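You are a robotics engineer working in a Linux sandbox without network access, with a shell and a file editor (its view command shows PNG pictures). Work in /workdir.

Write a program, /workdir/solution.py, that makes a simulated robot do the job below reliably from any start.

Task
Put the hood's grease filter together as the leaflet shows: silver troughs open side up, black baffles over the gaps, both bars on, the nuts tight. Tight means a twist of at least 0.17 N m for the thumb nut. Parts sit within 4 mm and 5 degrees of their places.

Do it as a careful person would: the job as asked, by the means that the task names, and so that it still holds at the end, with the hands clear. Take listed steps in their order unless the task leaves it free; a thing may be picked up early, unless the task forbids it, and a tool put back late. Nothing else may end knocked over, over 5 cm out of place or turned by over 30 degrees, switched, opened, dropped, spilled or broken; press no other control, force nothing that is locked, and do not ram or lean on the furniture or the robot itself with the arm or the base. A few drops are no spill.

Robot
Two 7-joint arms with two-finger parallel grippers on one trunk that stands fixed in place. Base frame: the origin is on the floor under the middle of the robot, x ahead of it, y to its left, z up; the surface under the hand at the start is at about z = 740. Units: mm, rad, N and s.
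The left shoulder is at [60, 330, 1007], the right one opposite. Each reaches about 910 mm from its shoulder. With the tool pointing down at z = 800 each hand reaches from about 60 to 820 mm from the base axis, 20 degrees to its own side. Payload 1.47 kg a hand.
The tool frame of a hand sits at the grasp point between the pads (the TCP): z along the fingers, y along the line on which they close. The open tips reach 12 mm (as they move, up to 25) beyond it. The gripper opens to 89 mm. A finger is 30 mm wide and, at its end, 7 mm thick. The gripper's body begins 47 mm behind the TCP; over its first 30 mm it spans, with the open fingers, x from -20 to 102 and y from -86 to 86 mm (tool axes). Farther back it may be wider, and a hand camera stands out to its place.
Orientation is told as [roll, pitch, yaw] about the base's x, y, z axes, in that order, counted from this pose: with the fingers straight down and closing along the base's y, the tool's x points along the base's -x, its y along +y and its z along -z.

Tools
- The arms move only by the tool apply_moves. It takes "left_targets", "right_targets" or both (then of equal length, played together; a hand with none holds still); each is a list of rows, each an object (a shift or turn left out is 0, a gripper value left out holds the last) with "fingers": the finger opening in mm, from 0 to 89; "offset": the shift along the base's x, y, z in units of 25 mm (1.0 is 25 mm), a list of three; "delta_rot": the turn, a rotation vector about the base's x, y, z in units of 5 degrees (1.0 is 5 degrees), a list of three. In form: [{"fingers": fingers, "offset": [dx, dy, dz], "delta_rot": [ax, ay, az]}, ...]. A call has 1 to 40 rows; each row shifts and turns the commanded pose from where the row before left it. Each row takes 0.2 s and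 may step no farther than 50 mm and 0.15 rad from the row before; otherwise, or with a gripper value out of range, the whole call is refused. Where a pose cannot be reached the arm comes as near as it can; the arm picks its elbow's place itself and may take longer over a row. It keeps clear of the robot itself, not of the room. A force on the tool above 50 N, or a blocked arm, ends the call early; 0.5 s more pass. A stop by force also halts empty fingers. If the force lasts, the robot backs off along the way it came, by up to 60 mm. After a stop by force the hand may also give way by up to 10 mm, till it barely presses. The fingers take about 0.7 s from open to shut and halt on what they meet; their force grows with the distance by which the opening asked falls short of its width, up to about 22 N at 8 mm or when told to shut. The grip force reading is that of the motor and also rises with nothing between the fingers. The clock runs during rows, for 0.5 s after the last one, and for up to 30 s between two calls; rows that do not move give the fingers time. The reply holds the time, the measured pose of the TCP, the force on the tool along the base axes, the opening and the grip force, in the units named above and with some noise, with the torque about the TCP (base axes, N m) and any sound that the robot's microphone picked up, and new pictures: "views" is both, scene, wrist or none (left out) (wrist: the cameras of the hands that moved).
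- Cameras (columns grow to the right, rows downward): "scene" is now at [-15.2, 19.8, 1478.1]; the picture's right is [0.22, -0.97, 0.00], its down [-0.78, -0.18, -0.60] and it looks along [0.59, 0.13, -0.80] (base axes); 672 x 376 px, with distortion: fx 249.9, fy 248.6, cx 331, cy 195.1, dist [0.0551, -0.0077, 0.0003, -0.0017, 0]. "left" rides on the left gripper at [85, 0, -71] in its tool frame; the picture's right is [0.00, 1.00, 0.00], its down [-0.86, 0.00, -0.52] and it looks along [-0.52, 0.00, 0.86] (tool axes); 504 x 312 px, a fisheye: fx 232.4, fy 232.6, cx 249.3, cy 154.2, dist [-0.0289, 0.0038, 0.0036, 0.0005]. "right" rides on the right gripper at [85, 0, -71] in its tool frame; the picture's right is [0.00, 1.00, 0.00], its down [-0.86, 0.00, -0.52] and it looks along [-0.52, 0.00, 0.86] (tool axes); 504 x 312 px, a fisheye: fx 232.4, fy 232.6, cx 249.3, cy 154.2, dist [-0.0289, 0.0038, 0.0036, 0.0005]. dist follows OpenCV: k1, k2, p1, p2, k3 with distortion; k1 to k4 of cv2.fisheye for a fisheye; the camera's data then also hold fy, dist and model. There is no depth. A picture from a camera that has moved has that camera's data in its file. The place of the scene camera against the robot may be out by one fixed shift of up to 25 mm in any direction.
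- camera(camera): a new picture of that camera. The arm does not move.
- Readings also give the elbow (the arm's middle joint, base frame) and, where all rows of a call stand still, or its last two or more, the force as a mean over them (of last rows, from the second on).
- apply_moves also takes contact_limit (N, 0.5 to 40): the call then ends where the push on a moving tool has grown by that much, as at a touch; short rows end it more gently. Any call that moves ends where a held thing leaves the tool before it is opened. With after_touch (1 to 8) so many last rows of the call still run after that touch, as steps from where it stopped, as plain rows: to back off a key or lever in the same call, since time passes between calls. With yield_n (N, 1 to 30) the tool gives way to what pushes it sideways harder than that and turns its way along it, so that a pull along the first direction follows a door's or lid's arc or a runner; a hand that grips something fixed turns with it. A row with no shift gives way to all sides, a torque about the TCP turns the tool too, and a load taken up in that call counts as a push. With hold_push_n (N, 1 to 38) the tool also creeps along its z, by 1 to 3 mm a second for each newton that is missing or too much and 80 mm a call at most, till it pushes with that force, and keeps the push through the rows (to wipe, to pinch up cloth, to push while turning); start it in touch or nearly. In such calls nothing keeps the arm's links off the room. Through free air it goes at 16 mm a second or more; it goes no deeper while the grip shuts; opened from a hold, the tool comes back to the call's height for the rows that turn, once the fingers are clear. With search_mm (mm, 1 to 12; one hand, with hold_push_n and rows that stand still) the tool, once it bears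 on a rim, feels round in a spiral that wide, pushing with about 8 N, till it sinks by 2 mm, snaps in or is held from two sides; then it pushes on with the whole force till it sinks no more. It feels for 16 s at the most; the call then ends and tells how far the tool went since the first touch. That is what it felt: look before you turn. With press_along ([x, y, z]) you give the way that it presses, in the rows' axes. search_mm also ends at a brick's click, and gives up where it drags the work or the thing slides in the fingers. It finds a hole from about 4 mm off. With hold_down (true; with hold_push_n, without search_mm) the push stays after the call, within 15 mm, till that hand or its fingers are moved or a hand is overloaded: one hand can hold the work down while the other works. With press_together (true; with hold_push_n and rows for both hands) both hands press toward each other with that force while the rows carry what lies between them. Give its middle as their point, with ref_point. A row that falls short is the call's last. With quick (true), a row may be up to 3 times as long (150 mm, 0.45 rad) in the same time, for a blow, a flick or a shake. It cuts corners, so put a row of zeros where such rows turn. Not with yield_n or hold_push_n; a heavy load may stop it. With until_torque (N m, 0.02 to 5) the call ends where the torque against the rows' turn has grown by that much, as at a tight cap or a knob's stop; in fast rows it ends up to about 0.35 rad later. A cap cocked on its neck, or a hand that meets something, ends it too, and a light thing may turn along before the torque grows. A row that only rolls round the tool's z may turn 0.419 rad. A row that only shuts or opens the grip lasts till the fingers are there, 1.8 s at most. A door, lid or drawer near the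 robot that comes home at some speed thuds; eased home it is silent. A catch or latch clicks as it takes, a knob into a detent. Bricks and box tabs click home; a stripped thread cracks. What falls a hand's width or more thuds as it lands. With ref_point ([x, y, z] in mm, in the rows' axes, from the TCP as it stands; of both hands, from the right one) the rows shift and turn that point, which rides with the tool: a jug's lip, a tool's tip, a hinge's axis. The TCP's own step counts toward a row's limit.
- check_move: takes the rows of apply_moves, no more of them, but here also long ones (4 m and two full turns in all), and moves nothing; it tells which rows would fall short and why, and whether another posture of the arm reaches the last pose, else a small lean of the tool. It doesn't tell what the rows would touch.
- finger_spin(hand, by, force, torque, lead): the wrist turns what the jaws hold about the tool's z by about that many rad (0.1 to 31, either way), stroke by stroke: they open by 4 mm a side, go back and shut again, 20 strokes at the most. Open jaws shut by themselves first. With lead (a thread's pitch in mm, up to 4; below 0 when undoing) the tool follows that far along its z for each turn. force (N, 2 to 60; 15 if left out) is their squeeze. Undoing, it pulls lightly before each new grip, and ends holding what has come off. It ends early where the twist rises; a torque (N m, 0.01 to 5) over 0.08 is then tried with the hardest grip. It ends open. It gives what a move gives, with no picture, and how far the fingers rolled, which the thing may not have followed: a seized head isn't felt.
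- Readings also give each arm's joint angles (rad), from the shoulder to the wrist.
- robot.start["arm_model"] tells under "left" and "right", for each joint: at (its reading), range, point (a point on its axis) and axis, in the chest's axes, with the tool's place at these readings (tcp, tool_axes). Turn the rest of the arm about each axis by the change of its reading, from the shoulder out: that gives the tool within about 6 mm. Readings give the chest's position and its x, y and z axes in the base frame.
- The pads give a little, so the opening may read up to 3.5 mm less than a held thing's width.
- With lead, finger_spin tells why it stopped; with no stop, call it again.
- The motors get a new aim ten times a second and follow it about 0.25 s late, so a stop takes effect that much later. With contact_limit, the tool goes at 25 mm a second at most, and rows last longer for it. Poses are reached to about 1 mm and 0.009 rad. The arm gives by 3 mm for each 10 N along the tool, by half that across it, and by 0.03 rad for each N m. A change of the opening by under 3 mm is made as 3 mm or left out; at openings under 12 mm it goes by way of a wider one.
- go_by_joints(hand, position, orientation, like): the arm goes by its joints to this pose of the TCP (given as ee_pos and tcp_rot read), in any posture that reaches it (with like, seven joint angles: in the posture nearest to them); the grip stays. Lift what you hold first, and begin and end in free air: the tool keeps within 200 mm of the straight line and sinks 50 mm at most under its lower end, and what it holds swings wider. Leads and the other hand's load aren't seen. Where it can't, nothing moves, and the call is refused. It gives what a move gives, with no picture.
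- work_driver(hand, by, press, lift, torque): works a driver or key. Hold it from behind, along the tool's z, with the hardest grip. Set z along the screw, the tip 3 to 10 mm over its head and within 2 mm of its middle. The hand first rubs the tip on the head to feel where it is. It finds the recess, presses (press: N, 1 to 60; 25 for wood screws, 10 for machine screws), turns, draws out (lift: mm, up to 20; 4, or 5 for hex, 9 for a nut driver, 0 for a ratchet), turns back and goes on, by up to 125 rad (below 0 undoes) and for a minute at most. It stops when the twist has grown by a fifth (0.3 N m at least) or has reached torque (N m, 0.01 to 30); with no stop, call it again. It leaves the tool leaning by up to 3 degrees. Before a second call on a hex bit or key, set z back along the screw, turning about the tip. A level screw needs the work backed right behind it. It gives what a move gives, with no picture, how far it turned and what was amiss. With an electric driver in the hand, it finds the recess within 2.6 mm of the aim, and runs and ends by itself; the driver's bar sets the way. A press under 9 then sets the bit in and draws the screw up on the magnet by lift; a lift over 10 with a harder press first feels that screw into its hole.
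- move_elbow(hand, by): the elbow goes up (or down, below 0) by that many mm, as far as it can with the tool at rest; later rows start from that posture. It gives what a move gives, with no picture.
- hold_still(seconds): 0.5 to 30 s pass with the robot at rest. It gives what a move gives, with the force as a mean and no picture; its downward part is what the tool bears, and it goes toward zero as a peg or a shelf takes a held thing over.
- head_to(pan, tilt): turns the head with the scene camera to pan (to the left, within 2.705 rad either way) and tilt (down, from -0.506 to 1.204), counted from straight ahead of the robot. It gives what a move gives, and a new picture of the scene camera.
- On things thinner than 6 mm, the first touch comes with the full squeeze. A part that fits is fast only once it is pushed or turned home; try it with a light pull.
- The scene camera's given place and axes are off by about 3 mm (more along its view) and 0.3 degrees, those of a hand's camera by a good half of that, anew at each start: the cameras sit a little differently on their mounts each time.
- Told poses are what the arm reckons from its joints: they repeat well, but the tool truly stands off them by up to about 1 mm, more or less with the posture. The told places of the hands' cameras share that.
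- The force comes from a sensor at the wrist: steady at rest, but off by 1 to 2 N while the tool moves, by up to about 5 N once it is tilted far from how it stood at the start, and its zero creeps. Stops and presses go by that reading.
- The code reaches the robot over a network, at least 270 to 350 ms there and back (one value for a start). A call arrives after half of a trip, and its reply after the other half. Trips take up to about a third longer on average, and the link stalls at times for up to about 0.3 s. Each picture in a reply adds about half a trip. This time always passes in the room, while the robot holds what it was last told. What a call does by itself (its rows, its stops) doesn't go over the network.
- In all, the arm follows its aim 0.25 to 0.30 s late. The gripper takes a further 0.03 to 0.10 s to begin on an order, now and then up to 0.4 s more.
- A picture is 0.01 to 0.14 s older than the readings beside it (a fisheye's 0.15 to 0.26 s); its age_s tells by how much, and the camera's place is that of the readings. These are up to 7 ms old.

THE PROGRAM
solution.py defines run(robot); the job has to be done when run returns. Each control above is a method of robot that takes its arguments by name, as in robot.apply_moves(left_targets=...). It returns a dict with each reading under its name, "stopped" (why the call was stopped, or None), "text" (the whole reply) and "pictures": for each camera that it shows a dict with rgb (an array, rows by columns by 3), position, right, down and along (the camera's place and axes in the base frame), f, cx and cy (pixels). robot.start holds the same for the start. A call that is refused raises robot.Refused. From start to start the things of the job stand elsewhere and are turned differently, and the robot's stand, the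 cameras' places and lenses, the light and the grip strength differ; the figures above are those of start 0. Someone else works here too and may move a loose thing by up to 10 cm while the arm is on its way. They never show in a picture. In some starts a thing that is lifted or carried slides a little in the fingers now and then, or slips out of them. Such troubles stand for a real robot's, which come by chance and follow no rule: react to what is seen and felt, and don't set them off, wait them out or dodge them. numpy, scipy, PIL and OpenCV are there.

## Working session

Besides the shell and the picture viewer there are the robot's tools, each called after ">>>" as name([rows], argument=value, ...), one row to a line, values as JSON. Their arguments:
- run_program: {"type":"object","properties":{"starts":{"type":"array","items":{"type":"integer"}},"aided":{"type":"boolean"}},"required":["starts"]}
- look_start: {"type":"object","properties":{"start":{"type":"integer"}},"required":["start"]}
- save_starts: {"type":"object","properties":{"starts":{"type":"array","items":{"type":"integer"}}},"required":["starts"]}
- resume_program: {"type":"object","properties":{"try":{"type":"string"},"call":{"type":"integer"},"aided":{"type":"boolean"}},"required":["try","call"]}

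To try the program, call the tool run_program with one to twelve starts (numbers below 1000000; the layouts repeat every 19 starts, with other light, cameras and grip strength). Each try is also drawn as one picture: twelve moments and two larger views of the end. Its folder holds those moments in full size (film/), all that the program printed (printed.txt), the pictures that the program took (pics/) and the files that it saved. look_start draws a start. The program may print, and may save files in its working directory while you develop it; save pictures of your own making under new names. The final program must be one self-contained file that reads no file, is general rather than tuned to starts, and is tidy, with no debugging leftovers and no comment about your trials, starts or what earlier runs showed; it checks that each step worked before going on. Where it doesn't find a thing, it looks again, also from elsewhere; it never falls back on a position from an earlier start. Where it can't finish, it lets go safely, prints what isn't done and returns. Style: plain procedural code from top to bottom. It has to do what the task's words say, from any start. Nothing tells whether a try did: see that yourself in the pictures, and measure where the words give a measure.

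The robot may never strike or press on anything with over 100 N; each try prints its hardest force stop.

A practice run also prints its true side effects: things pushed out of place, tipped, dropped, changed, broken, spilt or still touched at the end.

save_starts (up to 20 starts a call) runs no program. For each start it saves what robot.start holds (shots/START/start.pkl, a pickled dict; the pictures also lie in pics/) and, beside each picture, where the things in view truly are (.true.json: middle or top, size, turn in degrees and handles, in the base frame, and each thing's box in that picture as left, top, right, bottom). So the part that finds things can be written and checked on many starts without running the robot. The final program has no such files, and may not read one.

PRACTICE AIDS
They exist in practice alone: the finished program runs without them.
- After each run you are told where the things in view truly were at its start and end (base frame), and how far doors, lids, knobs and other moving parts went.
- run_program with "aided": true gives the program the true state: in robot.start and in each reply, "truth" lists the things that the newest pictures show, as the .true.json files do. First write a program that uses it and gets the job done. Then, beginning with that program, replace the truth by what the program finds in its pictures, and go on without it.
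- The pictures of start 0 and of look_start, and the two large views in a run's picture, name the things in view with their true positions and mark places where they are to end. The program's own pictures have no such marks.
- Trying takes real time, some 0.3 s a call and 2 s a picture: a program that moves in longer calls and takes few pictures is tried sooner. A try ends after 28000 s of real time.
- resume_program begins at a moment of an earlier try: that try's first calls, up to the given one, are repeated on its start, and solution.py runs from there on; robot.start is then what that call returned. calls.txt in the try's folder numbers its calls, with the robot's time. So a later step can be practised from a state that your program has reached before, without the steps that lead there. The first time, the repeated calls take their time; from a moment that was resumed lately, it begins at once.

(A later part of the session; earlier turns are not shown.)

```bash
cd /workdir && sed -n 1240,1709p solution.py
```

```text
def close_on(job, hand, part, grip):
    approach(job, hand, part, grip.tool, grip.wide)
    set_fingers(job, hand, 0)
    if not -4 < opening(job, hand) - grip.width < 4 + grip.shallow:
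        job.doubts.append(part.pose)
        raise Setback(f"the fingers did not get hold of the {part.kind}")


def take(job, hand, part, grip):
    close_on(job, hand, part, grip)
    forget(job, part)
    job.held = SimpleNamespace(kind=part.kind, form=part.form, hold=inverse(grip.tool) @ part.pose, grip=grip)
    rise(job, hand)
    if not holding(job):
        raise Setback(f"the {part.kind} slipped out of the fingers")


def rake(job, hand, part):
    """Draw a far long part nearer with the fingertips behind it; tell whether there was a way to do so."""
    away = unit(part.pose[:3, 1] * (1, 1, 0))
    away *= np.sign(away @ (part.pose - shoulder(hand))[:3, 3])
    around = everything(job, but=part) + job.boards
    near_side = spine(part.form, part.pose) - 15 * away - 6 * UP
    free = next((way for way in range(0, 70, 4) if clearance(near_side - way * away, around) < 3), 90)
    for along in (0, 15, -15, 30, -30) if free > 20 else ():
        behind = carry(part.pose, (along, 0, 5)) + 39 * away
        tool = upright(*behind + fingertip(40) * UP, np.degrees(np.arctan2(-away[1], -away[0])))
        tool = leaned(job, hand, tool, behind)[0]
        if tool is not None:
            tool = shift(z=part.pose[2, 3] + 3 - carry(tool, gripper_points(40))[:, 2].min()) @ tool
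            room = clearance(carry(tool, gripper_points(40)), around + [part, job.leaflet])
            if room > 2 and in_reach(job, hand, tool):
                approach(job, hand, part, tool, 40)
                feel(job, hand, (10 - free) * away, 5)
                part.pose = shift(*((tool_pose(job, hand) - tool)[:3, 3] @ away + 5) * away) @ part.pose
                feel(job, hand, 3 * away + 15 * UP, 5)
                return True
    return False


def drag_clear(job, hand, part):
    """Press the fingertips on a hemmed-in part and drag it to more room; tell whether there was a way to do so."""
    solid = carry(part.pose, part.boxes.reshape(-1, 3))
    middle, top = (solid.min(0) + solid.max(0)) / 2, solid[:, 2].max()
    girth = ring(0, 0, 0, SHAPES[part.form].size[1] / 2, 12)[:, :3]
    outline = np.vstack([spine(part.form, part.pose) + offset for offset in girth])
    outline[:, 2] = max(middle[2], TABLE + 7)
    around = everything(job, but=part) + [job.leaflet] + (job.boards if solid[:, 2].min() < TABLE + 4 else [])
    way = max((way for way in ring(0, 0, 0, 36, 24)[:, :3] if way[0] > 0 or on_table(job, middle + 3 * way)),
              key=lambda way: sum(clearance(outline + share * way, around, 25) for share in (0.2, 0.4, 0.7, 1))
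              - way[0] / 12 - 2 * max(700, apart(shoulder(hand), shift(*middle + way))))
    for yaw in range(60, 240, 15):
        tool = leaned(job, hand, upright(*middle[:2], top + fingertip(0), SIDE[hand] * yaw), middle)[0]
        if tool is not None:
            points = carry(tool, gripper_points(0))
            lowest = points[points[:, 2] < points[:, 2].min() + 2].mean(0)
            tool = shift(*(middle - lowest)[:2], top + 5 - lowest[2]) @ tool
            if clearance(carry(shift(z=-7) @ tool, gripper_points(0)), around) > 1.5 and in_reach(job, hand, tool):
                approach(job, hand, part, tool, 0)
                feel(job, hand, -10 * UP, 2, step=2)
                rub(job, hand, [way / 18] * 18)
                part.pose = shift(*0.7 * way) @ part.pose
                rise(job, hand)
                return True
    return False


def holding(job):
    return job.held is not None and opening(job, job.hand) > job.held.grip.width - 4.5


def release(job, width):
    job.held = None
    set_fingers(job, job.hand, width)
    rise(job, job.hand)


def free_spots(job, next_hand, keep_free, room):
    """Poses of the tool at which the held part rests on bare table, the nearest to the frame first."""
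    hand, held = job.hand, job.held
    pitch = righting_pitch(held.hold)[0]
    middle = spine(held.form, held.hold)
    around = everything(job) + job.boards + list(keep_free)
    spots = job.frame.pose[:2, 3] + np.mgrid[-340:-60:20, -400:401:25].reshape(2, -1).T
    for spot in sorted(spots, key=lambda spot: np.linalg.norm((spot - job.frame.pose[:2, 3]) * (3, 1))):
        for yaw in (90, 135, 180, 225, 270, 45) if held.kind == "nut" else (90,):
            tool = upright(0, 0, 0, SIDE[hand] * yaw) @ turn(y=pitch)
            lowest = carry(tool, gripper_points(25))[:, 2].min()
            tool = shift(*spot - carry(tool, middle.mean(0))[:2], TABLE - lowest) @ tool
            points = carry(tool, middle) * (1, 1, 0) + (TABLE + 5) * UP
            cells = np.clip((points[:, :2] - job.bare.grid[0, 0]) / CELL, 0, np.array(job.bare.mask.shape) - 1)
            if (job.bare.mask[tuple(cells.astype(int).T)].all() and on_table(job, points.mean(0))
                    and clearance(points, around, room) >= room
                    and clearance(carry(tool, gripper_points(50)), around) > 10
                    and LEAST_REACH < stretch(hand, tool) < EASY_REACH
                    and apart(shoulder(next_hand), shift(*spot)) < 640):
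                yield tool


def set_down(job, next_hand, keep_free=()):
    """Put the held part upright on the table within reach of the next hand, or else back where it lay."""
    hand, held = job.hand, job.held
    spots = (tool for room in (48, 28) for tool in islice(free_spots(job, next_hand, keep_free, room), 30))
    tool = next((tool for tool in spots if in_reach(job, hand, tool)), held.grip.tool)
    travel(job, hand, tool)
    touched = feel(job, hand, (tool - tool_pose(job, hand))[:3, 3] - 4 * UP, 3)
    above = (tool_pose(job, hand) - tool)[2, 3]
    middle = carry(tool @ held.hold, (0, 0, 8))
    if not holding(job) or not touched or above > 18:
        job.bare.mask[np.linalg.norm(job.bare.grid - middle[:2], axis=2) < 60] = False
        raise Setback(f"the {held.kind} could not be set down")
    job.loose.append(thing(held.kind, shift(*middle[:2], TABLE) @ turn(z=yaw_of(tool @ held.hold)), form=held.form))
    release(job, held.grip.width + (24 if held.kind == "nut" else 13))
    if tool is held.grip.tool:
        raise Setback(f"no room is known to set the {held.kind} down")


def meeting(job):
    """Where both tools stand when the other hand takes the held part from another side, and its hold there."""
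    giver, held = job.hand, job.held
    lean = SIDE[giver] * (45 if held.form == "sidelong" else 90)
    middle = carry(held.hold, (0, 0, SHAPES[held.form].size[2] / 2))
    given = shift(*middle) @ turn(y=np.degrees(np.arctan2(-held.hold[0, 2], -held.hold[2, 2]))) @ FINGERS_DOWN
    taken = shift(min(-55 - middle[0], 0), 0, fingertip(30) - 5) @ FINGERS_DOWN
    point = shift(480, 0, TABLE + 200)
    return (point @ turn(x=-lean) @ turn(z=180) @ inverse(given), point @ turn(x=lean) @ inverse(taken),
            taken @ shift(z=-7))


def turn_over(job):
    """Pass the held trough or baffle to the other hand so that it turns onto another side."""
    giver, taker, held = job.hand, OTHER[job.hand], job.held
    width, lay = HANDLING[held.kind].width, held.grip.tool @ held.hold
    giving, taking, hold = meeting(job)
    park(job, giver)
    swing_to(job, taker, taking @ shift(z=-150), [0, 0.2, 0.3, 2.2, 1.4, 1.1, 2.2])
    try:
        swing_to(job, giver, giving, [0, 0.2, 0.3, 2.2, 1.4, 1.1, -0.9])
        if not cross_to(job, taker, taking @ shift(z=-45), 50) or feel(job, taker, 45 * taking[:3, 2], 4):
            raise Setback(f"the {taker} hand does not get to the {held.kind}")
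        set_fingers(job, taker, 0)
        if abs(opening(job, taker) - width) > 4:
            raise Setback(f"the {taker} hand did not get hold of the {held.kind}")
        grip = SimpleNamespace(tool=facing(taker, level(lay, lay[2, 3])) @ inverse(hold), width=width, exact=False)
        job.hand, job.held = taker, SimpleNamespace(kind=held.kind, form=held.kind, hold=hold, grip=grip)
    finally:
        free = OTHER[job.hand]
        set_fingers(job, free, 50)
        cross_to(job, free, tool_pose(job, free) @ shift(z=-120))
        for hand in (free, job.hand):
            unwind(job, hand)
            park(job, hand)


def let_go(job):
    """Leave the working hand empty and clear of the table."""
    if holding(job):
        set_down(job, job.hand)
    elif job.hand:
        release(job, opening(job, job.hand) + 7)


# ---------------------------------------------------------------- fitting the parts

def place_for(hand, frame, kind, number):
    """The pose of a place in the frame, turned to suit the wrist."""
    place = frame @ PLACES[kind][number]
    return shift(*place[:3, 3]) @ turn(z=90 * SIDE[hand]) if kind == "nut" else facing(hand, place)


def effort(hand, frame, kind, number):
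    return stretch(hand, place_for(hand, frame, kind, number) @ inverse(usual_hold(kind)))


def places_served(job, hand, kind):
    """The empty places that this hand reaches, those hardest for the other hand first."""
    numbers = [number for number in empty_places(job, kind) if effort(hand, job.frame.pose, kind, number) <= EASY_REACH]
    return sorted(numbers, key=lambda number: -effort(OTHER[hand], job.frame.pose, kind, number))


def refit_hold(job, views):
    """Measure how the part sits in the fingers, and return it as it hangs in the last view."""
    held = job.held
    riding = [copy(view) for view in views]
    for view in riding:
        view.camera = inverse(view.tool) @ view.camera
        if held.kind == "bar":
            view.faint = 0.05  # its black handle lies in the hand's shadow, where grain looks like faint edges
    if held.kind == "nut":
        hold, score = fit("nut", held.hold, riding, (1.5, 0.15, 0.5, 0.2, 0.5, 0))
    else:
        hold, score = locate(held.kind, held.hold, riding, (3, 0.15, 1.5, 0.15, 0.4, 0.1), (), 12)
    slid = abs(hold[0, 3] - HANDLING[held.kind].along)
    if not holding(job) or score < 0.5 or slid > (2.5 if held.kind == "nut" else 20):
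        raise Setback(f"the {held.kind} has shifted in the fingers")
    held.hold = hold
    return [thing(held.kind, view.tool @ hold) for view in views]


def height_over(job, place):
    return (tool_pose(job, job.hand) @ job.held.hold - place)[2, 3]


def lay_in(job, hand, number):
    """Lower the held trough, baffle or bar into its place."""
    held, how = job.held, HANDLING[job.held.kind]
    for along, yaw in ((0, 0), (0, 0), (0, 0.4), (0, -0.4), (1.5, 0), (-1.5, 0)):
        hover = shift(z=how.hover) @ place_for(hand, job.frame.pose, held.kind, number) @ inverse(held.hold)
        inward = np.sign((inverse(hover) @ job.frame.pose)[1, 3])
        travel(job, hand, hover @ (shift(30, 45 * inward, -45) if held.kind == "bar" else shift(15, 0, -20)))
        view = look(job, hand)
        frame = refit_frame(job, [view], 1.5, refit_hold(job, [view]))
        place = place_for(hand, frame, held.kind, number)
        aim(job, hand, held.hold, shift(z=how.hover) @ place @ shift(along) @ turn(z=yaw))
        feel(job, hand, -(how.hover + 4) * UP, 3, step=3)
        for _ in range(2):
            if holding(job) and 3.5 <= height_over(job, place) < how.hover:
                stir(job, hand)
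        if holding(job) and height_over(job, place) < 3.5:
            release(job, how.width + 6)
            job.filled.append((held.kind, number))
            check_seat(job, held.kind, number, look_from(job, hand, [hover @ shift(10, 20 * inward, -45)], place, 89))
            return
    raise Setback(f"the {held.kind} does not go into its place")


def likeliest_point(taps):
    """Where the nut most likely drops onto its stud: it dips the deeper, the nearer to that point it is tapped."""
    grid = np.dstack(np.mgrid[-5:5.1:0.2, -5:5.1:0.2])
    belief = (1 + ((grid / (2, 1.4)) ** 2).sum(2)) ** -3
    stud_top = max(tap.height for tap in taps)
    for tap in taps:
        felt = 1.6 if tap.wedged else stud_top - tap.height
        dip = 3 * np.exp(-((grid - tap.point) ** 2).sum(2) / 0.8)
        spread = 0.3 + 0.25 * dip
        belief *= np.exp(-((felt - dip) / spread) ** 2 / 2) / spread + 0.05
    return grid.reshape(-1, 2)[cv2.GaussianBlur(belief, (0, 0), 2).argmax()]


def find_thread(job, hand, number):
    """Tap the held nut on its stud, first off the middle to feel the stud's height, until it sinks on freely."""
    held = job.held
    place = place_for(hand, job.frame.pose, "nut", number)
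    tools = [place @ turn(z=SIDE[hand] * yaw) @ shift(z=35) @ inverse(held.hold) for yaw in (150, -30)]
    views = look_from(job, hand, tools, place)
    frame = refit_frame(job, views, 1.5, refit_hold(job, views)[:1])
    hover = shift(z=HANDLING["nut"].hover) @ place_for(hand, frame, "nut", number)
    taps = []
    for _ in range(24):
        point = likeliest_point(taps) if taps else np.array([0, 3.0])
        aim(job, hand, held.hold, hover @ shift(*point))
        at_rest = job.reading[hand + "_wrist_force"][2]
        touched = feel(job, hand, -10 * UP, 2, step=1.5)
        height = (tool_pose(job, hand) @ held.hold)[2, 3]
        sunk_by = max((tap.height for tap in taps), default=TABLE + STUD - 0.2) - height
        if not (touched and holding(job)) or sunk_by > 4:
            break
        wedged = job.reading[hand + "_wrist_force"][2] < at_rest - 1.8
        if sunk_by > 2.3 and (not wedged or sum(tap.wedged for tap in taps) >= 4):
            return
        lift(job, hand, hover[2, 3] - height)
        taps.append(SimpleNamespace(point=point, height=height, wedged=wedged))
    raise Setback("the nut does not find its stud")


def tighten(job, hand, number):
    """Spin the nut that is between the fingers down its stud until it is tight."""
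    job.held, reason = None, ""
    for torque in (0.25, 0.25, 0.25, 0.23, 0.21, 0.19):
        job.reading = job.robot.finger_spin(hand=hand, by=31, force=15, torque=torque, lead=1.0)
        reason = job.reading["stopped"] or ""
        if reason and "turns too hard" not in reason:
            break
    release(job, 38)
    unwind(job, hand)
    if "torque asked for" not in reason:
        raise Setback("the nut does not get tight")
    job.filled.append(("nut", number))
    place = place_for(hand, job.frame.pose, "nut", number)
    tools = [place @ turn(z=SIDE[hand] * yaw) @ shift(z=75) @ FINGERS_DOWN for yaw in (90, -30)]
    views = look_from(job, hand, tools, place, 89)
    refit_frame(job, views, 3)
    check_seat(job, "nut", number, views)


def deliver(job):
    """Fit the held part, or set it down turned over, for a better grip or for the other hand."""
    if job.held.form != job.held.kind:
        turn_over(job)
    hand, held = job.hand, job.held
    numbers = places_served(job, hand, held.kind)
    if not (numbers and held.grip.exact):
        set_down(job, hand if numbers else OTHER[hand])
        return
    held.hold = shift(*held.hold[:3, 3]) @ FINGERS_DOWN
    if held.kind == "nut":
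        find_thread(job, hand, numbers[0])
        tighten(job, hand, numbers[0])
    else:
        lay_in(job, hand, numbers[0])


def hand_for(job, part):
    """The hand that can both take the part and fit it, or else the one nearest to it."""
    costs = {}
    for hand in SIDE:
        distance = apart(shoulder(hand), part.pose)
        can_fit = distance < 690 and bool(places_served(job, hand, part.kind))
        costs[hand] = distance - 60 * (hand == job.hand and distance < 640) - 1000 * can_fit
    return min(costs, key=costs.get)


def found_in_place(job, hand, part):
    """If the part already lies in a place or is on a stud, finish it there and tell so."""
    for number in places_served(job, hand, part.kind) if part.form == part.kind else ():
        place = place_for(hand, job.frame.pose, part.kind, number)
        above = (part.pose - place)[2, 3]
        if part.kind == "nut" and apart(part.pose, place) < 4 and above < 8:
            approach(job, hand, part, shift(z=max(above, 0)) @ place @ inverse(usual_hold("nut")), 38)
            forget(job, part)
            tighten(job, hand, number)
            return True
        if apart(part.pose, place) < 3.5 and above < 2.5 and abs(part.pose[:3, 0] @ place[:3, 0]) > 0.9995:
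            forget(job, part)
            job.filled.append((part.kind, number))
            return True
    return False


def handle_one(job, kind):
    """Fit one part of this kind, or move one to where it can be gripped for fitting."""
    parts = sorted((part for part in job.loose if part.kind == kind),
                   key=lambda part: apart(shoulder(hand_for(job, part)), part.pose) + 300 * doubts_about(job, part.pose)
                   - 400 * overlap(part, job.frame) + 1000 * (not places_served(job, hand_for(job, part), kind)))
    if not parts:
        raise Setback(f"no loose {kind} is in sight")
    for part in parts:
        hand = hand_for(job, part)
        examine(job, hand, part)
        if found_in_place(job, hand, part):
            return
        grip = plan_grip(job, hand, part)
        if grip:
            take(job, hand, part, grip)
            deliver(job)
            return
        if kind in ("trough", "baffle") and apart(shoulder(hand), part.pose) > 700 and rake(job, hand, part):
            return
    crowding = [other for other in job.loose if other.kind != kind and any(overlap(part, other, 25) for part in parts)]
    if any(move_aside(job, other) for other in crowding):
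        return
    if not any(drag_clear(job, hand_for(job, part), part) for part in parts):
        raise Setback(f"no {kind} can be gripped where it lies")


def move_aside(job, part, keep_free=()):
    """Put a part down somewhere else; tell whether it could be gripped."""
    hand = min(SIDE, key=lambda hand: apart(shoulder(hand), part.pose))
    examine(job, hand, part)
    grip = plan_grip(job, hand, part)
    if grip:
        take(job, hand, part, grip)
        set_down(job, hand, keep_free)
    return bool(grip)


# ---------------------------------------------------------------- the frame

def all_in_reach(job, frame, spare=0.0):
    return all(min(effort(hand, frame, kind, number) for hand in SIDE) <= EASY_REACH - spare
               for kind in PLACES for number in empty_places(job, kind))


def slide_frame(job, way):
    """Slide the frame by its near side: drawn in a firm grip, but pushed in a loose one so that it cannot dig in."""
    look_at_frame(job, 3)
    hand, start = job.hand, job.frame.pose
    grip = plan_grip(job, hand, job.frame)
    if not grip:
        raise Setback("the frame cannot be gripped")
    close_on(job, hand, job.frame, grip)
    if way[0] > 0:
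        set_fingers(job, hand, grip.width + 4)
    before = tool_pose(job, hand)
    if feel(job, hand, way, 15):
        job.doubts.append(before)
    gone = (tool_pose(job, hand) - before)[:3, 3] * (1, 1, 0)
    job.frame.pose = shift(*gone) @ start
    release(job, grip.wide)
    look_at_frame(job, 5)


def bring_frame_near(job):
    """Draw the frame toward the robot if some of its places are out of reach."""
    frame, edges = job.frame.pose, SHAPES["frame"].edges
    if all_in_reach(job, frame):
        return
    outline = carry(frame, edges[edges[:, 2] == 0, :3] + 5 * UP)
    options = []
    for angle in np.radians((0, 3, -3, 6, -6, 10, -10, 16, -16, 25, -25)):
        heading = np.array([-np.cos(angle), np.sin(angle), 0])
        distance = next((d for d in range(10, 220, 5) if all_in_reach(job, shift(*d * heading) @ frame, 8)), None)
        if distance:
            swept = np.vstack([outline + d * heading for d in np.linspace(4, distance, 12)])
            in_way = [part for part in job.loose if clearance(swept, [part]) < min(3, 0.7 * clearance(outline, [part]))]
            cost = distance + 100 * len(in_way) - 30 * min(clearance(swept, job.boards), 6)
            options.append((cost, distance * heading, in_way))
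    if not options:
        raise Setback("the frame is out of reach")
    _, way, in_way = min(options, key=lambda option: option[0])
    for part in in_way:
        if not move_aside(job, part, [thing("frame", shift(*share * way) @ frame) for share in (0.5, 1)]):
            raise Setback(f"a {part.kind} is in the frame's way and cannot be gripped")
    if job.home is None:
        job.home = frame
    slide_frame(job, way)
    if not all_in_reach(job, job.frame.pose):
        raise Setback("the frame did not come within reach")


# ---------------------------------------------------------------- the whole job

def assemble(job):
    """Carry on from wherever the work stands."""
    calibrate_cameras(job)
    for kind, places in PLACES.items():
        for _ in range(4 * len(places)):
            if empty_places(job, kind):
                bring_frame_near(job)
                handle_one(job, kind)
        if empty_places(job, kind):
            raise Setback(f"a {kind} is still missing from the frame")
        unchecked = [number for number in range(len(places)) if (kind, number) not in job.checked]
        views = look_at_frame(job, 2) if unchecked else []
        for number in unchecked:
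            job.checked.add((kind, number))
            check_seat(job, kind, number, views)
    for _ in range(3):
        if job.home is not None and apart(job.home, job.frame.pose) > 20:
            slide_frame(job, (job.home - job.frame.pose)[:3, 3])


def run(robot):
    job = SimpleNamespace(robot=robot, reading=robot.start, hand=None, held=None, frame=None, home=None, leaflet=None,
                          boards=[], bare=None, loose=[], filled=[], doubts=[], calibrated=set(), checked=set(),
                          mount_error={hand: np.eye(4) for hand in SIDE}, white={hand: 0.0 for hand in SIDE},
                          random=np.random.default_rng(0))
    for attempt in range(24):
        try:
            let_go(job)
            if job.frame is None:
                go_home(job, "left")
                go_home(job, "right")
            survey(job, attempt)
            assemble(job)
            break
        except (Setback, robot.Refused) as trouble:
            print(f"Setback: {trouble}")
    for _ in range(3):
        try:
            let_go(job)
            if job.hand:
                park(job, job.hand)
            break
        except (Setback, robot.Refused) as trouble:
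            print(f"Setback: {trouble}")
    missing = [f"{len(empty_places(job, kind))} x {kind}" for kind in PLACES if empty_places(job, kind)]
    print("Not fitted: " + ", ".join(missing) if missing else "The filter is assembled and its nuts are tight.")
    if job.home is not None and apart(job.home, job.frame.pose) > 20:
        print(f"The frame stands {apart(job.home, job.frame.pose):.0f} mm from where it was found.")
```

>>> run_program(starts=[535,536,537,538,539,540,541,553,572,590,608,626])

```text
start 535: the program ran to its end; ended at 1839 s after 678 calls; force stops 0; side effects: none; picture: runs/051_start535/film.png
truly, at the start (base frame, mm): filter frame middle [682.0, 91.0, 759.0], turned -84.0 degrees; silver trough middle [605.0, 365.0, 756.0], turned 0.0 degrees; silver trough middle [665.0, 365.0, 756.0], turned 0.0 degrees; silver trough middle [725.0, 365.0, 756.0], turned 0.0 degrees; silver trough middle [785.0, 365.0, 756.0], turned 0.0 degrees; silver trough middle [851.0, 442.0, 756.0], turned 15.0 degrees; black baffle middle [646.0, -183.0, 755.0], turned 0.0 degrees; black baffle middle [706.0, -182.0, 755.0], turned 0.0 degrees; black baffle middle [766.0, -182.0, 755.0], turned 0.0 degrees; black baffle middle [826.0, -181.0, 755.0], turned 0.0 degrees; clamp bar middle [627.0, 510.0, 759.0], turned -175.0 degrees; clamp bar middle [770.0, -323.0, 759.0], turned 175.0 degrees; thumb nut middle [586.0, -103.0, 755.0], turned -90.0 degrees; thumb nut middle [897.0, -230.0, 747.0], turned 94.0 degrees; thumb nut middle [573.0, -190.0, 755.0], turned -46.0 degrees; thumb nut middle [587.0, -268.0, 755.0], turned -90.0 degrees
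truly, at the end (base frame, mm): filter frame middle [677.0, 91.0, 759.0], turned -83.0 degrees; silver trough middle [665.0, 186.0, 752.0], turned 97.0 degrees; silver trough middle [671.0, 138.0, 752.0], turned 97.0 degrees; silver trough middle [677.0, 91.0, 752.0], turned 97.0 degrees; silver trough middle [683.0, 43.0, 752.0], turned 97.0 degrees; silver trough middle [688.0, -5.0, 752.0], turned 97.0 degrees; black baffle middle [686.0, 18.0, 757.0], turned -83.0 degrees; black baffle middle [680.0, 66.0, 757.0], turned -83.0 degrees; black baffle middle [668.0, 162.0, 757.0], turned 97.0 degrees; black baffle middle [674.0, 114.0, 757.0], turned -83.0 degrees; clamp bar middle [761.0, 101.0, 775.0], turned 97.0 degrees; clamp bar middle [593.0, 81.0, 775.0], turned -83.0 degrees; thumb nut middle [578.0, 202.0, 777.0], turned -113.0 degrees; thumb nut middle [747.0, 223.0, 777.0], turned 174.0 degrees; thumb nut middle [608.0, -42.0, 777.0], turned -70.0 degrees; thumb nut middle [777.0, -21.0, 777.0], turned -86.0 degrees
Setback: the fingers did not get hold of the nut
The filter is assembled and its nuts are tight.

start 536: the program ran to its end; ended at 1647 s after 603 calls; force stops 0; side effects: none; picture: runs/051_start536/film.png
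truly, at the start (base frame, mm): filter frame middle [629.0, 41.0, 759.0], turned -170.0 degrees; silver trough middle [502.0, 320.0, 756.0], turned -1.0 degrees; silver trough middle [562.0, 320.0, 756.0], turned -1.0 degrees; silver trough middle [622.0, 319.0, 756.0], turned -1.0 degrees; silver trough middle [797.0, 377.0, 753.0], turned 2.0 degrees; silver trough middle [742.0, 318.0, 756.0], turned -1.0 degrees; black baffle middle [538.0, -240.0, 755.0], turned 8.0 degrees; black baffle middle [597.0, -232.0, 755.0], turned 8.0 degrees; black baffle middle [657.0, -224.0, 755.0], turned 8.0 degrees; black baffle middle [725.0, -217.0, 755.0], turned -176.0 degrees; clamp bar middle [628.0, 457.0, 759.0], turned -1.0 degrees; clamp bar middle [621.0, -368.0, 759.0], turned 8.0 degrees; thumb nut middle [459.0, -180.0, 755.0], turned -30.0 degrees; thumb nut middle [475.0, -223.0, 755.0], turned -82.0 degrees; thumb nut middle [494.0, -283.0, 755.0], turned -165.0 degrees; thumb nut middle [453.0, -372.0, 751.0], turned 11.0 degrees
truly, at the end (base frame, mm): filter frame middle [627.0, 39.0, 759.0], turned -169.0 degrees; silver trough middle [720.0, 57.0, 752.0], turned 11.0 degrees; silver trough middle [673.0, 48.0, 752.0], turned 11.0 degrees; silver trough middle [626.0, 40.0, 752.0], turned 11.0 degrees; silver trough middle [533.0, 21.0, 752.0], turned 11.0 degrees; silver trough middle [579.0, 30.0, 752.0], turned 11.0 degrees; black baffle middle [698.0, 53.0, 757.0], turned 11.0 degrees; black baffle middle [650.0, 43.0, 757.0], turned 11.0 degrees; black baffle middle [603.0, 34.0, 757.0], turned 10.0 degrees; black baffle middle [556.0, 26.0, 757.0], turned -169.0 degrees; clamp bar middle [611.0, 122.0, 775.0], turned 11.0 degrees; clamp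 bar middle [643.0, -44.0, 775.0], turned 11.0 degrees; thumb nut middle [764.0, -21.0, 777.0], turned -38.0 degrees; thumb nut middle [522.0, -67.0, 777.0], turned -139.0 degrees; thumb nut middle [490.0, 100.0, 777.0], turned 168.0 degrees; thumb nut middle [731.0, 146.0, 777.0], turned 73.0 degrees
Setback: the fingers did not get hold of the baffle
The filter is assembled and its nuts are tight.

start 537: the program ran to its end; ended at 1559 s after 544 calls; force stops 0; side effects: none; picture: runs/051_start537/film.png
truly, at the start (base frame, mm): filter frame middle [572.0, 91.0, 759.0], turned -90.0 degrees; silver trough middle [486.0, 375.0, 756.0], turned -3.0 degrees; silver trough middle [546.0, 372.0, 756.0], turned -3.0 degrees; silver trough middle [605.0, 368.0, 756.0], turned -3.0 degrees; silver trough middle [665.0, 365.0, 756.0], turned -3.0 degrees; silver trough middle [742.0, 373.0, 756.0], turned -10.0 degrees; black baffle middle [552.0, -172.0, 755.0], turned -3.0 degrees; black baffle middle [611.0, -175.0, 755.0], turned -3.0 degrees; black baffle middle [671.0, -178.0, 755.0], turned -3.0 degrees; black baffle middle [731.0, -182.0, 755.0], turned -3.0 degrees; clamp bar middle [618.0, 506.0, 759.0], turned -3.0 degrees; clamp bar middle [609.0, -313.0, 759.0], turned -3.0 degrees; thumb nut middle [447.0, -74.0, 752.0], turned -98.0 degrees; thumb nut middle [462.0, -142.0, 755.0], turned -8.0 degrees; thumb nut middle [490.0, -198.0, 755.0], turned -93.0 degrees; thumb nut middle [509.0, -96.0, 755.0], turned 141.0 degrees
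truly, at the end (base frame, mm): filter frame middle [569.0, 94.0, 759.0], turned -89.0 degrees; silver trough middle [569.0, 191.0, 752.0], turned 91.0 degrees; silver trough middle [568.0, 143.0, 752.0], turned 91.0 degrees; silver trough middle [570.0, 95.0, 752.0], turned 91.0 degrees; silver trough middle [571.0, 47.0, 752.0], turned 91.0 degrees; silver trough middle [571.0, -2.0, 752.0], turned 91.0 degrees; black baffle middle [571.0, 22.0, 757.0], turned -89.0 degrees; black baffle middle [570.0, 70.0, 757.0], turned -89.0 degrees; black baffle middle [570.0, 118.0, 757.0], turned -89.0 degrees; black baffle middle [569.0, 167.0, 757.0], turned 91.0 degrees; clamp bar middle [654.0, 96.0, 775.0], turned -89.0 degrees; clamp bar middle [484.0, 93.0, 775.0], turned 91.0 degrees; thumb nut middle [652.0, 219.0, 777.0], turned -37.0 degrees; thumb nut middle [656.0, -27.0, 777.0], turned 87.0 degrees; thumb nut middle [486.0, -30.0, 777.0], turned -131.0 degrees; thumb nut middle [482.0, 216.0, 777.0], turned -161.0 degrees
The filter is assembled and its nuts are tight.

start 538: the program ran to its end; ended at 1725 s after 541 calls; force stops 0; side effects: none; picture: runs/051_start538/film.png
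truly, at the start (base frame, mm): filter frame middle [591.0, 38.0, 759.0], turned -91.0 degrees; silver trough middle [488.0, 308.0, 756.0], turned 3.0 degrees; silver trough middle [548.0, 311.0, 756.0], turned 3.0 degrees; silver trough middle [608.0, 314.0, 756.0], turned 3.0 degrees; silver trough middle [667.0, 317.0, 756.0], turned 3.0 degrees; silver trough middle [727.0, 320.0, 756.0], turned 3.0 degrees; black baffle middle [551.0, -235.0, 755.0], turned 5.0 degrees; black baffle middle [611.0, -230.0, 755.0], turned 5.0 degrees; black baffle middle [671.0, -225.0, 755.0], turned 5.0 degrees; black baffle middle [731.0, -221.0, 755.0], turned 5.0 degrees; clamp bar middle [606.0, 452.0, 759.0], turned 3.0 degrees; clamp bar middle [627.0, -367.0, 759.0], turned 5.0 degrees; thumb nut middle [460.0, -143.0, 755.0], turned -66.0 degrees; thumb nut middle [460.0, -199.0, 755.0], turned -37.0 degrees; thumb nut middle [445.0, -270.0, 752.0], turned 92.0 degrees; thumb nut middle [456.0, -323.0, 751.0], turned 84.0 degrees
truly, at the end (base frame, mm): filter frame middle [593.0, 39.0, 759.0], turned -90.0 degrees; silver trough middle [594.0, 136.0, 752.0], turned 90.0 degrees; silver trough middle [594.0, 88.0, 752.0], turned 90.0 degrees; silver trough middle [594.0, 39.0, 752.0], turned 90.0 degrees; silver trough middle [594.0, -9.0, 752.0], turned 90.0 degrees; silver trough middle [593.0, -57.0, 752.0], turned 90.0 degrees; black baffle middle [593.0, -33.0, 757.0], turned -90.0 degrees; black baffle middle [593.0, 14.0, 757.0], turned -90.0 degrees; black baffle middle [594.0, 62.0, 757.0], turned -90.0 degrees; black baffle middle [594.0, 111.0, 757.0], turned -90.0 degrees; clamp bar middle [679.0, 39.0, 775.0], turned -90.0 degrees; clamp bar middle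 [508.0, 40.0, 775.0], turned 90.0 degrees; thumb nut middle [507.0, -83.0, 777.0], turned 3.0 degrees; thumb nut middle [677.0, -84.0, 777.0], turned -4.0 degrees; thumb nut middle [509.0, 163.0, 777.0], turned 12.0 degrees; thumb nut middle [679.0, 162.0, 777.0], turned 66.0 degrees
The filter is assembled and its nuts are tight.

start 539: the program ran to its end; ended at 1636 s after 571 calls; force stops 0; side effects: none; picture: runs/051_start539/film.png
truly, at the start (base frame, mm): filter frame middle [589.0, 57.0, 759.0], turned -175.0 degrees; silver trough middle [485.0, 293.0, 756.0], turned -177.0 degrees; silver trough middle [557.0, 323.0, 756.0], turned 3.0 degrees; silver trough middle [617.0, 327.0, 756.0], turned 3.0 degrees; silver trough middle [677.0, 330.0, 756.0], turned 3.0 degrees; silver trough middle [737.0, 333.0, 756.0], turned 3.0 degrees; black baffle middle [565.0, -235.0, 755.0], turned 0.0 degrees; black baffle middle [625.0, -235.0, 755.0], turned 0.0 degrees; black baffle middle [685.0, -235.0, 755.0], turned 0.0 degrees; black baffle middle [745.0, -235.0, 755.0], turned 0.0 degrees; clamp bar middle [638.0, 461.0, 759.0], turned 7.0 degrees; clamp bar middle [524.0, -370.0, 759.0], turned -1.0 degrees; thumb nut middle [476.0, -137.0, 755.0], turned 47.0 degrees; thumb nut middle [461.0, -320.0, 749.0], turned -136.0 degrees; thumb nut middle [746.0, -374.0, 755.0], turned 134.0 degrees; thumb nut middle [505.0, -320.0, 755.0], turned -90.0 degrees
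truly, at the end (base frame, mm): filter frame middle [583.0, 57.0, 759.0], turned -175.0 degrees; silver trough middle [678.0, 65.0, 752.0], turned -175.0 degrees; silver trough middle [631.0, 60.0, 752.0], turned 5.0 degrees; silver trough middle [583.0, 56.0, 752.0], turned 5.0 degrees; silver trough middle [535.0, 53.0, 752.0], turned 5.0 degrees; silver trough middle [488.0, 48.0, 752.0], turned 5.0 degrees; black baffle middle [655.0, 64.0, 757.0], turned 6.0 degrees; black baffle middle [608.0, 60.0, 757.0], turned 5.0 degrees; black baffle middle [560.0, 54.0, 757.0], turned 5.0 degrees; black baffle middle [512.0, 50.0, 757.0], turned -175.0 degrees; clamp bar middle [575.0, 142.0, 775.0], turned 6.0 degrees; clamp bar middle [591.0, -28.0, 775.0], turned 5.0 degrees; thumb nut middle [452.0, 130.0, 777.0], turned 83.0 degrees; thumb nut middle [713.0, -17.0, 777.0], turned -21.0 degrees; thumb nut middle [697.0, 153.0, 777.0], turned 128.0 degrees; thumb nut middle [468.0, -39.0, 777.0], turned -100.0 degrees
The filter is assembled and its nuts are tight.

start 540: the program ran to its end; ended at 1746 s after 632 calls; force stops 0; side effects: none; picture: runs/051_start540/film.png
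truly, at the start (base frame, mm): filter frame middle [582.0, 44.0, 759.0], turned -7.0 degrees; silver trough middle [454.0, 329.0, 752.0], turned 0.0 degrees; silver trough middle [550.0, 286.0, 756.0], turned 3.0 degrees; silver trough middle [625.0, 315.0, 756.0], turned 0.0 degrees; silver trough middle [685.0, 315.0, 756.0], turned 0.0 degrees; silver trough middle [765.0, 265.0, 756.0], turned 176.0 degrees; black baffle middle [565.0, -235.0, 755.0], turned 0.0 degrees; black baffle middle [625.0, -235.0, 755.0], turned 0.0 degrees; black baffle middle [685.0, -235.0, 755.0], turned 0.0 degrees; black baffle middle [745.0, -235.0, 755.0], turned 0.0 degrees; clamp bar middle [630.0, 453.0, 759.0], turned 0.0 degrees; clamp bar middle [630.0, -373.0, 759.0], turned 0.0 degrees; thumb nut middle [459.0, -120.0, 747.0], turned -118.0 degrees; thumb nut middle [473.0, -230.0, 755.0], turned -126.0 degrees; thumb nut middle [463.0, -293.0, 751.0], turned 168.0 degrees; thumb nut middle [509.0, -156.0, 755.0], turned 57.0 degrees
truly, at the end (base frame, mm): filter frame middle [580.0, 43.0, 759.0], turned -6.0 degrees; silver trough middle [675.0, 33.0, 752.0], turned -6.0 degrees; silver trough middle [628.0, 38.0, 752.0], turned -6.0 degrees; silver trough middle [580.0, 44.0, 752.0], turned -6.0 degrees; silver trough middle [532.0, 48.0, 752.0], turned -6.0 degrees; silver trough middle [485.0, 53.0, 752.0], turned -6.0 degrees; black baffle middle [603.0, 41.0, 757.0], turned -6.0 degrees; black baffle middle [555.0, 46.0, 757.0], turned -6.0 degrees; black baffle middle [510.0, 51.0, 757.0], turned -6.0 degrees; black baffle middle [652.0, 36.0, 757.0], turned 174.0 degrees; clamp bar middle [590.0, 127.0, 775.0], turned -6.0 degrees; clamp bar middle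 [571.0, -41.0, 775.0], turned -6.0 degrees; thumb nut middle [449.0, -29.0, 777.0], turned -21.0 degrees; thumb nut middle [694.0, -54.0, 777.0], turned -71.0 degrees; thumb nut middle [712.0, 115.0, 777.0], turned -35.0 degrees; thumb nut middle [467.0, 141.0, 777.0], turned 50.0 degrees
Setback: the fingers did not get hold of the baffle
The filter is assembled and its nuts are tight.

start 541: the program ran to its end; ended at 2114 s after 795 calls; force stops 0; side effects: none; picture: runs/051_start541/film.png
truly, at the start (base frame, mm): filter frame middle [608.0, -64.0, 759.0], turned -92.0 degrees; silver trough middle [470.0, 208.0, 756.0], turned 4.0 degrees; silver trough middle [530.0, 213.0, 756.0], turned 4.0 degrees; silver trough middle [590.0, 217.0, 756.0], turned 4.0 degrees; silver trough middle [649.0, 222.0, 756.0], turned 4.0 degrees; silver trough middle [709.0, 227.0, 756.0], turned 4.0 degrees; black baffle middle [557.0, -328.0, 755.0], turned -3.0 degrees; black baffle middle [617.0, -331.0, 755.0], turned -3.0 degrees; black baffle middle [677.0, -334.0, 755.0], turned -3.0 degrees; black baffle middle [737.0, -337.0, 755.0], turned -3.0 degrees; clamp bar middle [646.0, 353.0, 759.0], turned -1.0 degrees; clamp bar middle [615.0, -469.0, 759.0], turned -3.0 degrees; thumb nut middle [485.0, -234.0, 755.0], turned 10.0 degrees; thumb nut middle [444.0, -288.0, 752.0], turned -84.0 degrees; thumb nut middle [517.0, -307.0, 755.0], turned -92.0 degrees; thumb nut middle [493.0, -410.0, 755.0], turned -93.0 degrees
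truly, at the end (base frame, mm): filter frame middle [598.0, -68.0, 759.0], turned -92.0 degrees; silver trough middle [602.0, 28.0, 752.0], turned 88.0 degrees; silver trough middle [601.0, -21.0, 752.0], turned 88.0 degrees; silver trough middle [598.0, -69.0, 752.0], turned 88.0 degrees; silver trough middle [595.0, -165.0, 752.0], turned -92.0 degrees; silver trough middle [596.0, -117.0, 752.0], turned -92.0 degrees; black baffle middle [596.0, -142.0, 757.0], turned 88.0 degrees; black baffle middle [598.0, -94.0, 757.0], turned -92.0 degrees; black baffle middle [600.0, -46.0, 757.0], turned -92.0 degrees; black baffle middle [602.0, 3.0, 757.0], turned 88.0 degrees; clamp bar middle [513.0, -65.0, 775.0], turned -92.0 degrees; clamp bar middle [683.0, -72.0, 775.0], turned 88.0 degrees; thumb nut middle [678.0, -195.0, 777.0], turned -105.0 degrees; thumb nut middle [688.0, 51.0, 777.0], turned 144.0 degrees; thumb nut middle [518.0, 58.0, 777.0], turned -10.0 degrees; thumb nut middle [508.0, -188.0, 777.0], turned 20.0 degrees
Setback: the fingers did not get hold of the trough
Setback: the left arm was stopped: stopped in row 4 (left hand): the held thing left the tool; the commanded pose is now the measured one
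Setback: the right arm was stopped: stopped in row 4 (right hand): the held thing left the tool; the commanded pose is now the measured one
Setback: the right arm was stopped: stopped in row 4 (right hand): the held thing left the tool; the commanded pose is now the measured one
The filter is assembled and its nuts are tight.

start 553: the program ran to its end; ended at 2248 s after 649 calls; force stops 0; side effects: none; picture: runs/051_start553/film.png
truly, at the start (base frame, mm): filter frame middle [655.0, 10.0, 759.0], turned 163.0 degrees; silver trough middle [525.0, 279.0, 756.0], turned -1.0 degrees; silver trough middle [585.0, 278.0, 756.0], turned -1.0 degrees; silver trough middle [645.0, 278.0, 756.0], turned -1.0 degrees; silver trough middle [705.0, 277.0, 756.0], turned -1.0 degrees; silver trough middle [765.0, 276.0, 756.0], turned -1.0 degrees; black baffle middle [602.0, -258.0, 755.0], turned 1.0 degrees; black baffle middle [662.0, -257.0, 755.0], turned 1.0 degrees; black baffle middle [736.0, -235.0, 755.0], turned -177.0 degrees; black baffle middle [782.0, -254.0, 755.0], turned 1.0 degrees; clamp bar middle [728.0, 405.0, 759.0], turned 176.0 degrees; clamp bar middle [522.0, -387.0, 759.0], turned 0.0 degrees; thumb nut middle [546.0, -171.0, 755.0], turned -15.0 degrees; thumb nut middle [507.0, -165.0, 755.0], turned -149.0 degrees; thumb nut middle [507.0, -228.0, 755.0], turned -93.0 degrees; thumb nut middle [539.0, -276.0, 755.0], turned -32.0 degrees
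truly, at the end (base frame, mm): filter frame middle [650.0, 10.0, 759.0], turned 164.0 degrees; silver trough middle [742.0, -17.0, 752.0], turned -16.0 degrees; silver trough middle [696.0, -3.0, 752.0], turned -16.0 degrees; silver trough middle [650.0, 10.0, 752.0], turned -16.0 degrees; silver trough middle [604.0, 23.0, 752.0], turned -16.0 degrees; silver trough middle [559.0, 36.0, 752.0], turned -16.0 degrees; black baffle middle [719.0, -10.0, 757.0], turned -16.0 degrees; black baffle middle [673.0, 4.0, 757.0], turned -16.0 degrees; black baffle middle [626.0, 17.0, 757.0], turned 164.0 degrees; black baffle middle [580.0, 31.0, 757.0], turned -16.0 degrees; clamp bar middle [673.0, 92.0, 775.0], turned 164.0 degrees; clamp bar middle [626.0, -71.0, 775.0], turned -16.0 degrees; thumb nut middle [556.0, 126.0, 777.0], turned -9.0 degrees; thumb nut middle [792.0, 57.0, 777.0], turned -158.0 degrees; thumb nut middle [745.0, -106.0, 777.0], turned -96.0 degrees; thumb nut middle [509.0, -37.0, 777.0], turned -83.0 degrees
Setback: the right arm was stopped: stopped in row 4 (right hand): the held thing left the tool; the commanded pose is now the measured one
The filter is assembled and its nuts are tight.

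start 572: the program ran to its end; ended at 1736 s after 626 calls; force stops 0; side effects: none; picture: runs/051_start572/film.png
truly, at the start (base frame, mm): filter frame middle [655.0, 10.0, 759.0], turned 163.0 degrees; silver trough middle [525.0, 279.0, 756.0], turned -1.0 degrees; silver trough middle [585.0, 278.0, 756.0], turned -1.0 degrees; silver trough middle [645.0, 278.0, 756.0], turned -1.0 degrees; silver trough middle [705.0, 277.0, 756.0], turned -1.0 degrees; silver trough middle [765.0, 276.0, 756.0], turned -1.0 degrees; black baffle middle [602.0, -258.0, 755.0], turned 1.0 degrees; black baffle middle [662.0, -257.0, 755.0], turned 1.0 degrees; black baffle middle [736.0, -235.0, 755.0], turned -177.0 degrees; black baffle middle [782.0, -254.0, 755.0], turned 1.0 degrees; clamp bar middle [728.0, 405.0, 759.0], turned 176.0 degrees; clamp bar middle [522.0, -387.0, 759.0], turned 0.0 degrees; thumb nut middle [546.0, -171.0, 755.0], turned -15.0 degrees; thumb nut middle [507.0, -165.0, 755.0], turned -149.0 degrees; thumb nut middle [507.0, -228.0, 755.0], turned -93.0 degrees; thumb nut middle [539.0, -276.0, 755.0], turned -32.0 degrees
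truly, at the end (base frame, mm): filter frame middle [650.0, 3.0, 759.0], turned 161.0 degrees; silver trough middle [740.0, -28.0, 752.0], turned -19.0 degrees; silver trough middle [694.0, -13.0, 752.0], turned -19.0 degrees; silver trough middle [649.0, 2.0, 752.0], turned -19.0 degrees; silver trough middle [604.0, 18.0, 752.0], turned -19.0 degrees; silver trough middle [559.0, 33.0, 752.0], turned -19.0 degrees; black baffle middle [717.0, -21.0, 757.0], turned -19.0 degrees; black baffle middle [673.0, -5.0, 757.0], turned -19.0 degrees; black baffle middle [628.0, 10.0, 757.0], turned 161.0 degrees; black baffle middle [582.0, 26.0, 757.0], turned -19.0 degrees; clamp bar middle [677.0, 83.0, 775.0], turned 161.0 degrees; clamp bar middle [623.0, -78.0, 775.0], turned -18.0 degrees; thumb nut middle [793.0, 44.0, 777.0], turned -9.0 degrees; thumb nut middle [506.0, -39.0, 777.0], turned -86.0 degrees; thumb nut middle [739.0, -117.0, 777.0], turned -12.0 degrees; thumb nut middle [560.0, 122.0, 777.0], turned 73.0 degrees
The filter is assembled and its nuts are tight.

start 590: the program ran to its end; ended at 1620 s after 566 calls; force stops 0; side effects: none; picture: runs/051_start590/film.png
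truly, at the start (base frame, mm): filter frame middle [581.0, 11.0, 759.0], turned 10.0 degrees; silver trough middle [458.0, 247.0, 755.0], turned -146.0 degrees; silver trough middle [565.0, 265.0, 756.0], turned 0.0 degrees; silver trough middle [625.0, 265.0, 756.0], turned 0.0 degrees; silver trough middle [685.0, 265.0, 756.0], turned 0.0 degrees; silver trough middle [745.0, 265.0, 756.0], turned 0.0 degrees; black baffle middle [565.0, -240.0, 755.0], turned -176.0 degrees; black baffle middle [615.0, -283.0, 755.0], turned 1.0 degrees; black baffle middle [673.0, -243.0, 755.0], turned -174.0 degrees; black baffle middle [735.0, -279.0, 755.0], turned 1.0 degrees; clamp bar middle [630.0, 403.0, 759.0], turned 0.0 degrees; clamp bar middle [623.0, -420.0, 759.0], turned 1.0 degrees; thumb nut middle [678.0, -370.0, 755.0], turned -179.0 degrees; thumb nut middle [494.0, -261.0, 755.0], turned -89.0 degrees; thumb nut middle [446.0, -259.0, 752.0], turned -86.0 degrees; thumb nut middle [478.0, -354.0, 755.0], turned -174.0 degrees
truly, at the end (base frame, mm): filter frame middle [577.0, 14.0, 759.0], turned 11.0 degrees; silver trough middle [671.0, 32.0, 752.0], turned -169.0 degrees; silver trough middle [624.0, 22.0, 752.0], turned 11.0 degrees; silver trough middle [576.0, 14.0, 752.0], turned 11.0 degrees; silver trough middle [529.0, 5.0, 752.0], turned 11.0 degrees; silver trough middle [483.0, -4.0, 752.0], turned -169.0 degrees; black baffle middle [648.0, 27.0, 757.0], turned -170.0 degrees; black baffle middle [601.0, 18.0, 757.0], turned 10.0 degrees; black baffle middle [553.0, 9.0, 757.0], turned -169.0 degrees; black baffle middle [505.0, 0.0, 757.0], turned 11.0 degrees; clamp bar middle [562.0, 97.0, 775.0], turned 11.0 degrees; clamp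 bar middle [592.0, -70.0, 775.0], turned 11.0 degrees; thumb nut middle [440.0, 75.0, 777.0], turned -112.0 degrees; thumb nut middle [471.0, -92.0, 777.0], turned -50.0 degrees; thumb nut middle [682.0, 120.0, 777.0], turned 157.0 degrees; thumb nut middle [713.0, -47.0, 777.0], turned 161.0 degrees
The filter is assembled and its nuts are tight.

start 608: the program ran to its end; ended at 1712 s after 643 calls; force stops 0; side effects: none; picture: runs/051_start608/film.png
truly, at the start (base frame, mm): filter frame middle [611.0, 87.0, 759.0], turned 93.0 degrees; silver trough middle [544.0, 354.0, 756.0], turned 1.0 degrees; silver trough middle [854.0, 432.0, 748.0], turned 177.0 degrees; silver trough middle [664.0, 357.0, 756.0], turned 1.0 degrees; silver trough middle [724.0, 358.0, 756.0], turned 1.0 degrees; silver trough middle [784.0, 359.0, 756.0], turned 1.0 degrees; black baffle middle [608.0, -185.0, 755.0], turned 2.0 degrees; black baffle middle [668.0, -183.0, 755.0], turned 2.0 degrees; black baffle middle [728.0, -181.0, 755.0], turned 2.0 degrees; black baffle middle [788.0, -180.0, 755.0], turned 2.0 degrees; clamp bar middle [666.0, 495.0, 759.0], turned 1.0 degrees; clamp bar middle [678.0, -321.0, 759.0], turned 2.0 degrees; thumb nut middle [559.0, -99.0, 755.0], turned 116.0 degrees; thumb nut middle [505.0, -157.0, 751.0], turned 136.0 degrees; thumb nut middle [543.0, -236.0, 755.0], turned 80.0 degrees; thumb nut middle [509.0, -322.0, 749.0], turned 71.0 degrees
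truly, at the end (base frame, mm): filter frame middle [594.0, 92.0, 759.0], turned 94.0 degrees; silver trough middle [589.0, 188.0, 752.0], turned 94.0 degrees; silver trough middle [600.0, -4.0, 752.0], turned -86.0 degrees; silver trough middle [592.0, 140.0, 752.0], turned 94.0 degrees; silver trough middle [594.0, 92.0, 752.0], turned 94.0 degrees; silver trough middle [597.0, 44.0, 752.0], turned 94.0 degrees; black baffle middle [599.0, 19.0, 757.0], turned -86.0 degrees; black baffle middle [596.0, 68.0, 757.0], turned -86.0 degrees; black baffle middle [590.0, 166.0, 757.0], turned 94.0 degrees; black baffle middle [592.0, 117.0, 757.0], turned 94.0 degrees; clamp bar middle [678.0, 98.0, 775.0], turned -86.0 degrees; clamp bar middle [509.0, 87.0, 775.0], turned 94.0 degrees; thumb nut middle [501.0, 209.0, 777.0], turned -85.0 degrees; thumb nut middle [671.0, 220.0, 777.0], turned 58.0 degrees; thumb nut middle [518.0, -37.0, 777.0], turned 101.0 degrees; thumb nut middle [687.0, -25.0, 777.0], turned 66.0 degrees
The filter is assembled and its nuts are tight.

start 626: the program ran to its end; ended at 1791 s after 563 calls; force stops 0; side effects: none; picture: runs/051_start626/film.png
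truly, at the start (base frame, mm): filter frame middle [590.0, 40.0, 759.0], turned -90.0 degrees; silver trough middle [492.0, 302.0, 756.0], turned 2.0 degrees; silver trough middle [552.0, 305.0, 756.0], turned 2.0 degrees; silver trough middle [612.0, 307.0, 756.0], turned 2.0 degrees; silver trough middle [672.0, 310.0, 756.0], turned 2.0 degrees; silver trough middle [732.0, 312.0, 756.0], turned 2.0 degrees; black baffle middle [553.0, -222.0, 755.0], turned -3.0 degrees; black baffle middle [613.0, -226.0, 755.0], turned -3.0 degrees; black baffle middle [673.0, -229.0, 755.0], turned -3.0 degrees; black baffle middle [733.0, -233.0, 755.0], turned -3.0 degrees; clamp bar middle [611.0, 445.0, 759.0], turned 2.0 degrees; clamp bar middle [610.0, -364.0, 759.0], turned -3.0 degrees; thumb nut middle [448.0, -144.0, 752.0], turned 91.0 degrees; thumb nut middle [467.0, -266.0, 755.0], turned -161.0 degrees; thumb nut middle [493.0, -316.0, 755.0], turned -5.0 degrees; thumb nut middle [446.0, -188.0, 752.0], turned -98.0 degrees
truly, at the end (base frame, mm): filter frame middle [579.0, 45.0, 759.0], turned -88.0 degrees; silver trough middle [576.0, 141.0, 752.0], turned 92.0 degrees; silver trough middle [578.0, 93.0, 752.0], turned 92.0 degrees; silver trough middle [579.0, 45.0, 752.0], turned 92.0 degrees; silver trough middle [580.0, -3.0, 752.0], turned 92.0 degrees; silver trough middle [582.0, -51.0, 752.0], turned 92.0 degrees; black baffle middle [582.0, -29.0, 757.0], turned -88.0 degrees; black baffle middle [580.0, 20.0, 757.0], turned -88.0 degrees; black baffle middle [578.0, 68.0, 757.0], turned -88.0 degrees; black baffle middle [577.0, 117.0, 757.0], turned -88.0 degrees; clamp bar middle [663.0, 48.0, 775.0], turned -88.0 degrees; clamp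 bar middle [494.0, 42.0, 775.0], turned 92.0 degrees; thumb nut middle [490.0, 165.0, 777.0], turned -68.0 degrees; thumb nut middle [669.0, -75.0, 777.0], turned -91.0 degrees; thumb nut middle [499.0, -81.0, 777.0], turned -29.0 degrees; thumb nut middle [659.0, 171.0, 777.0], turned 147.0 degrees
The filter is assembled and its nuts are tight.
```

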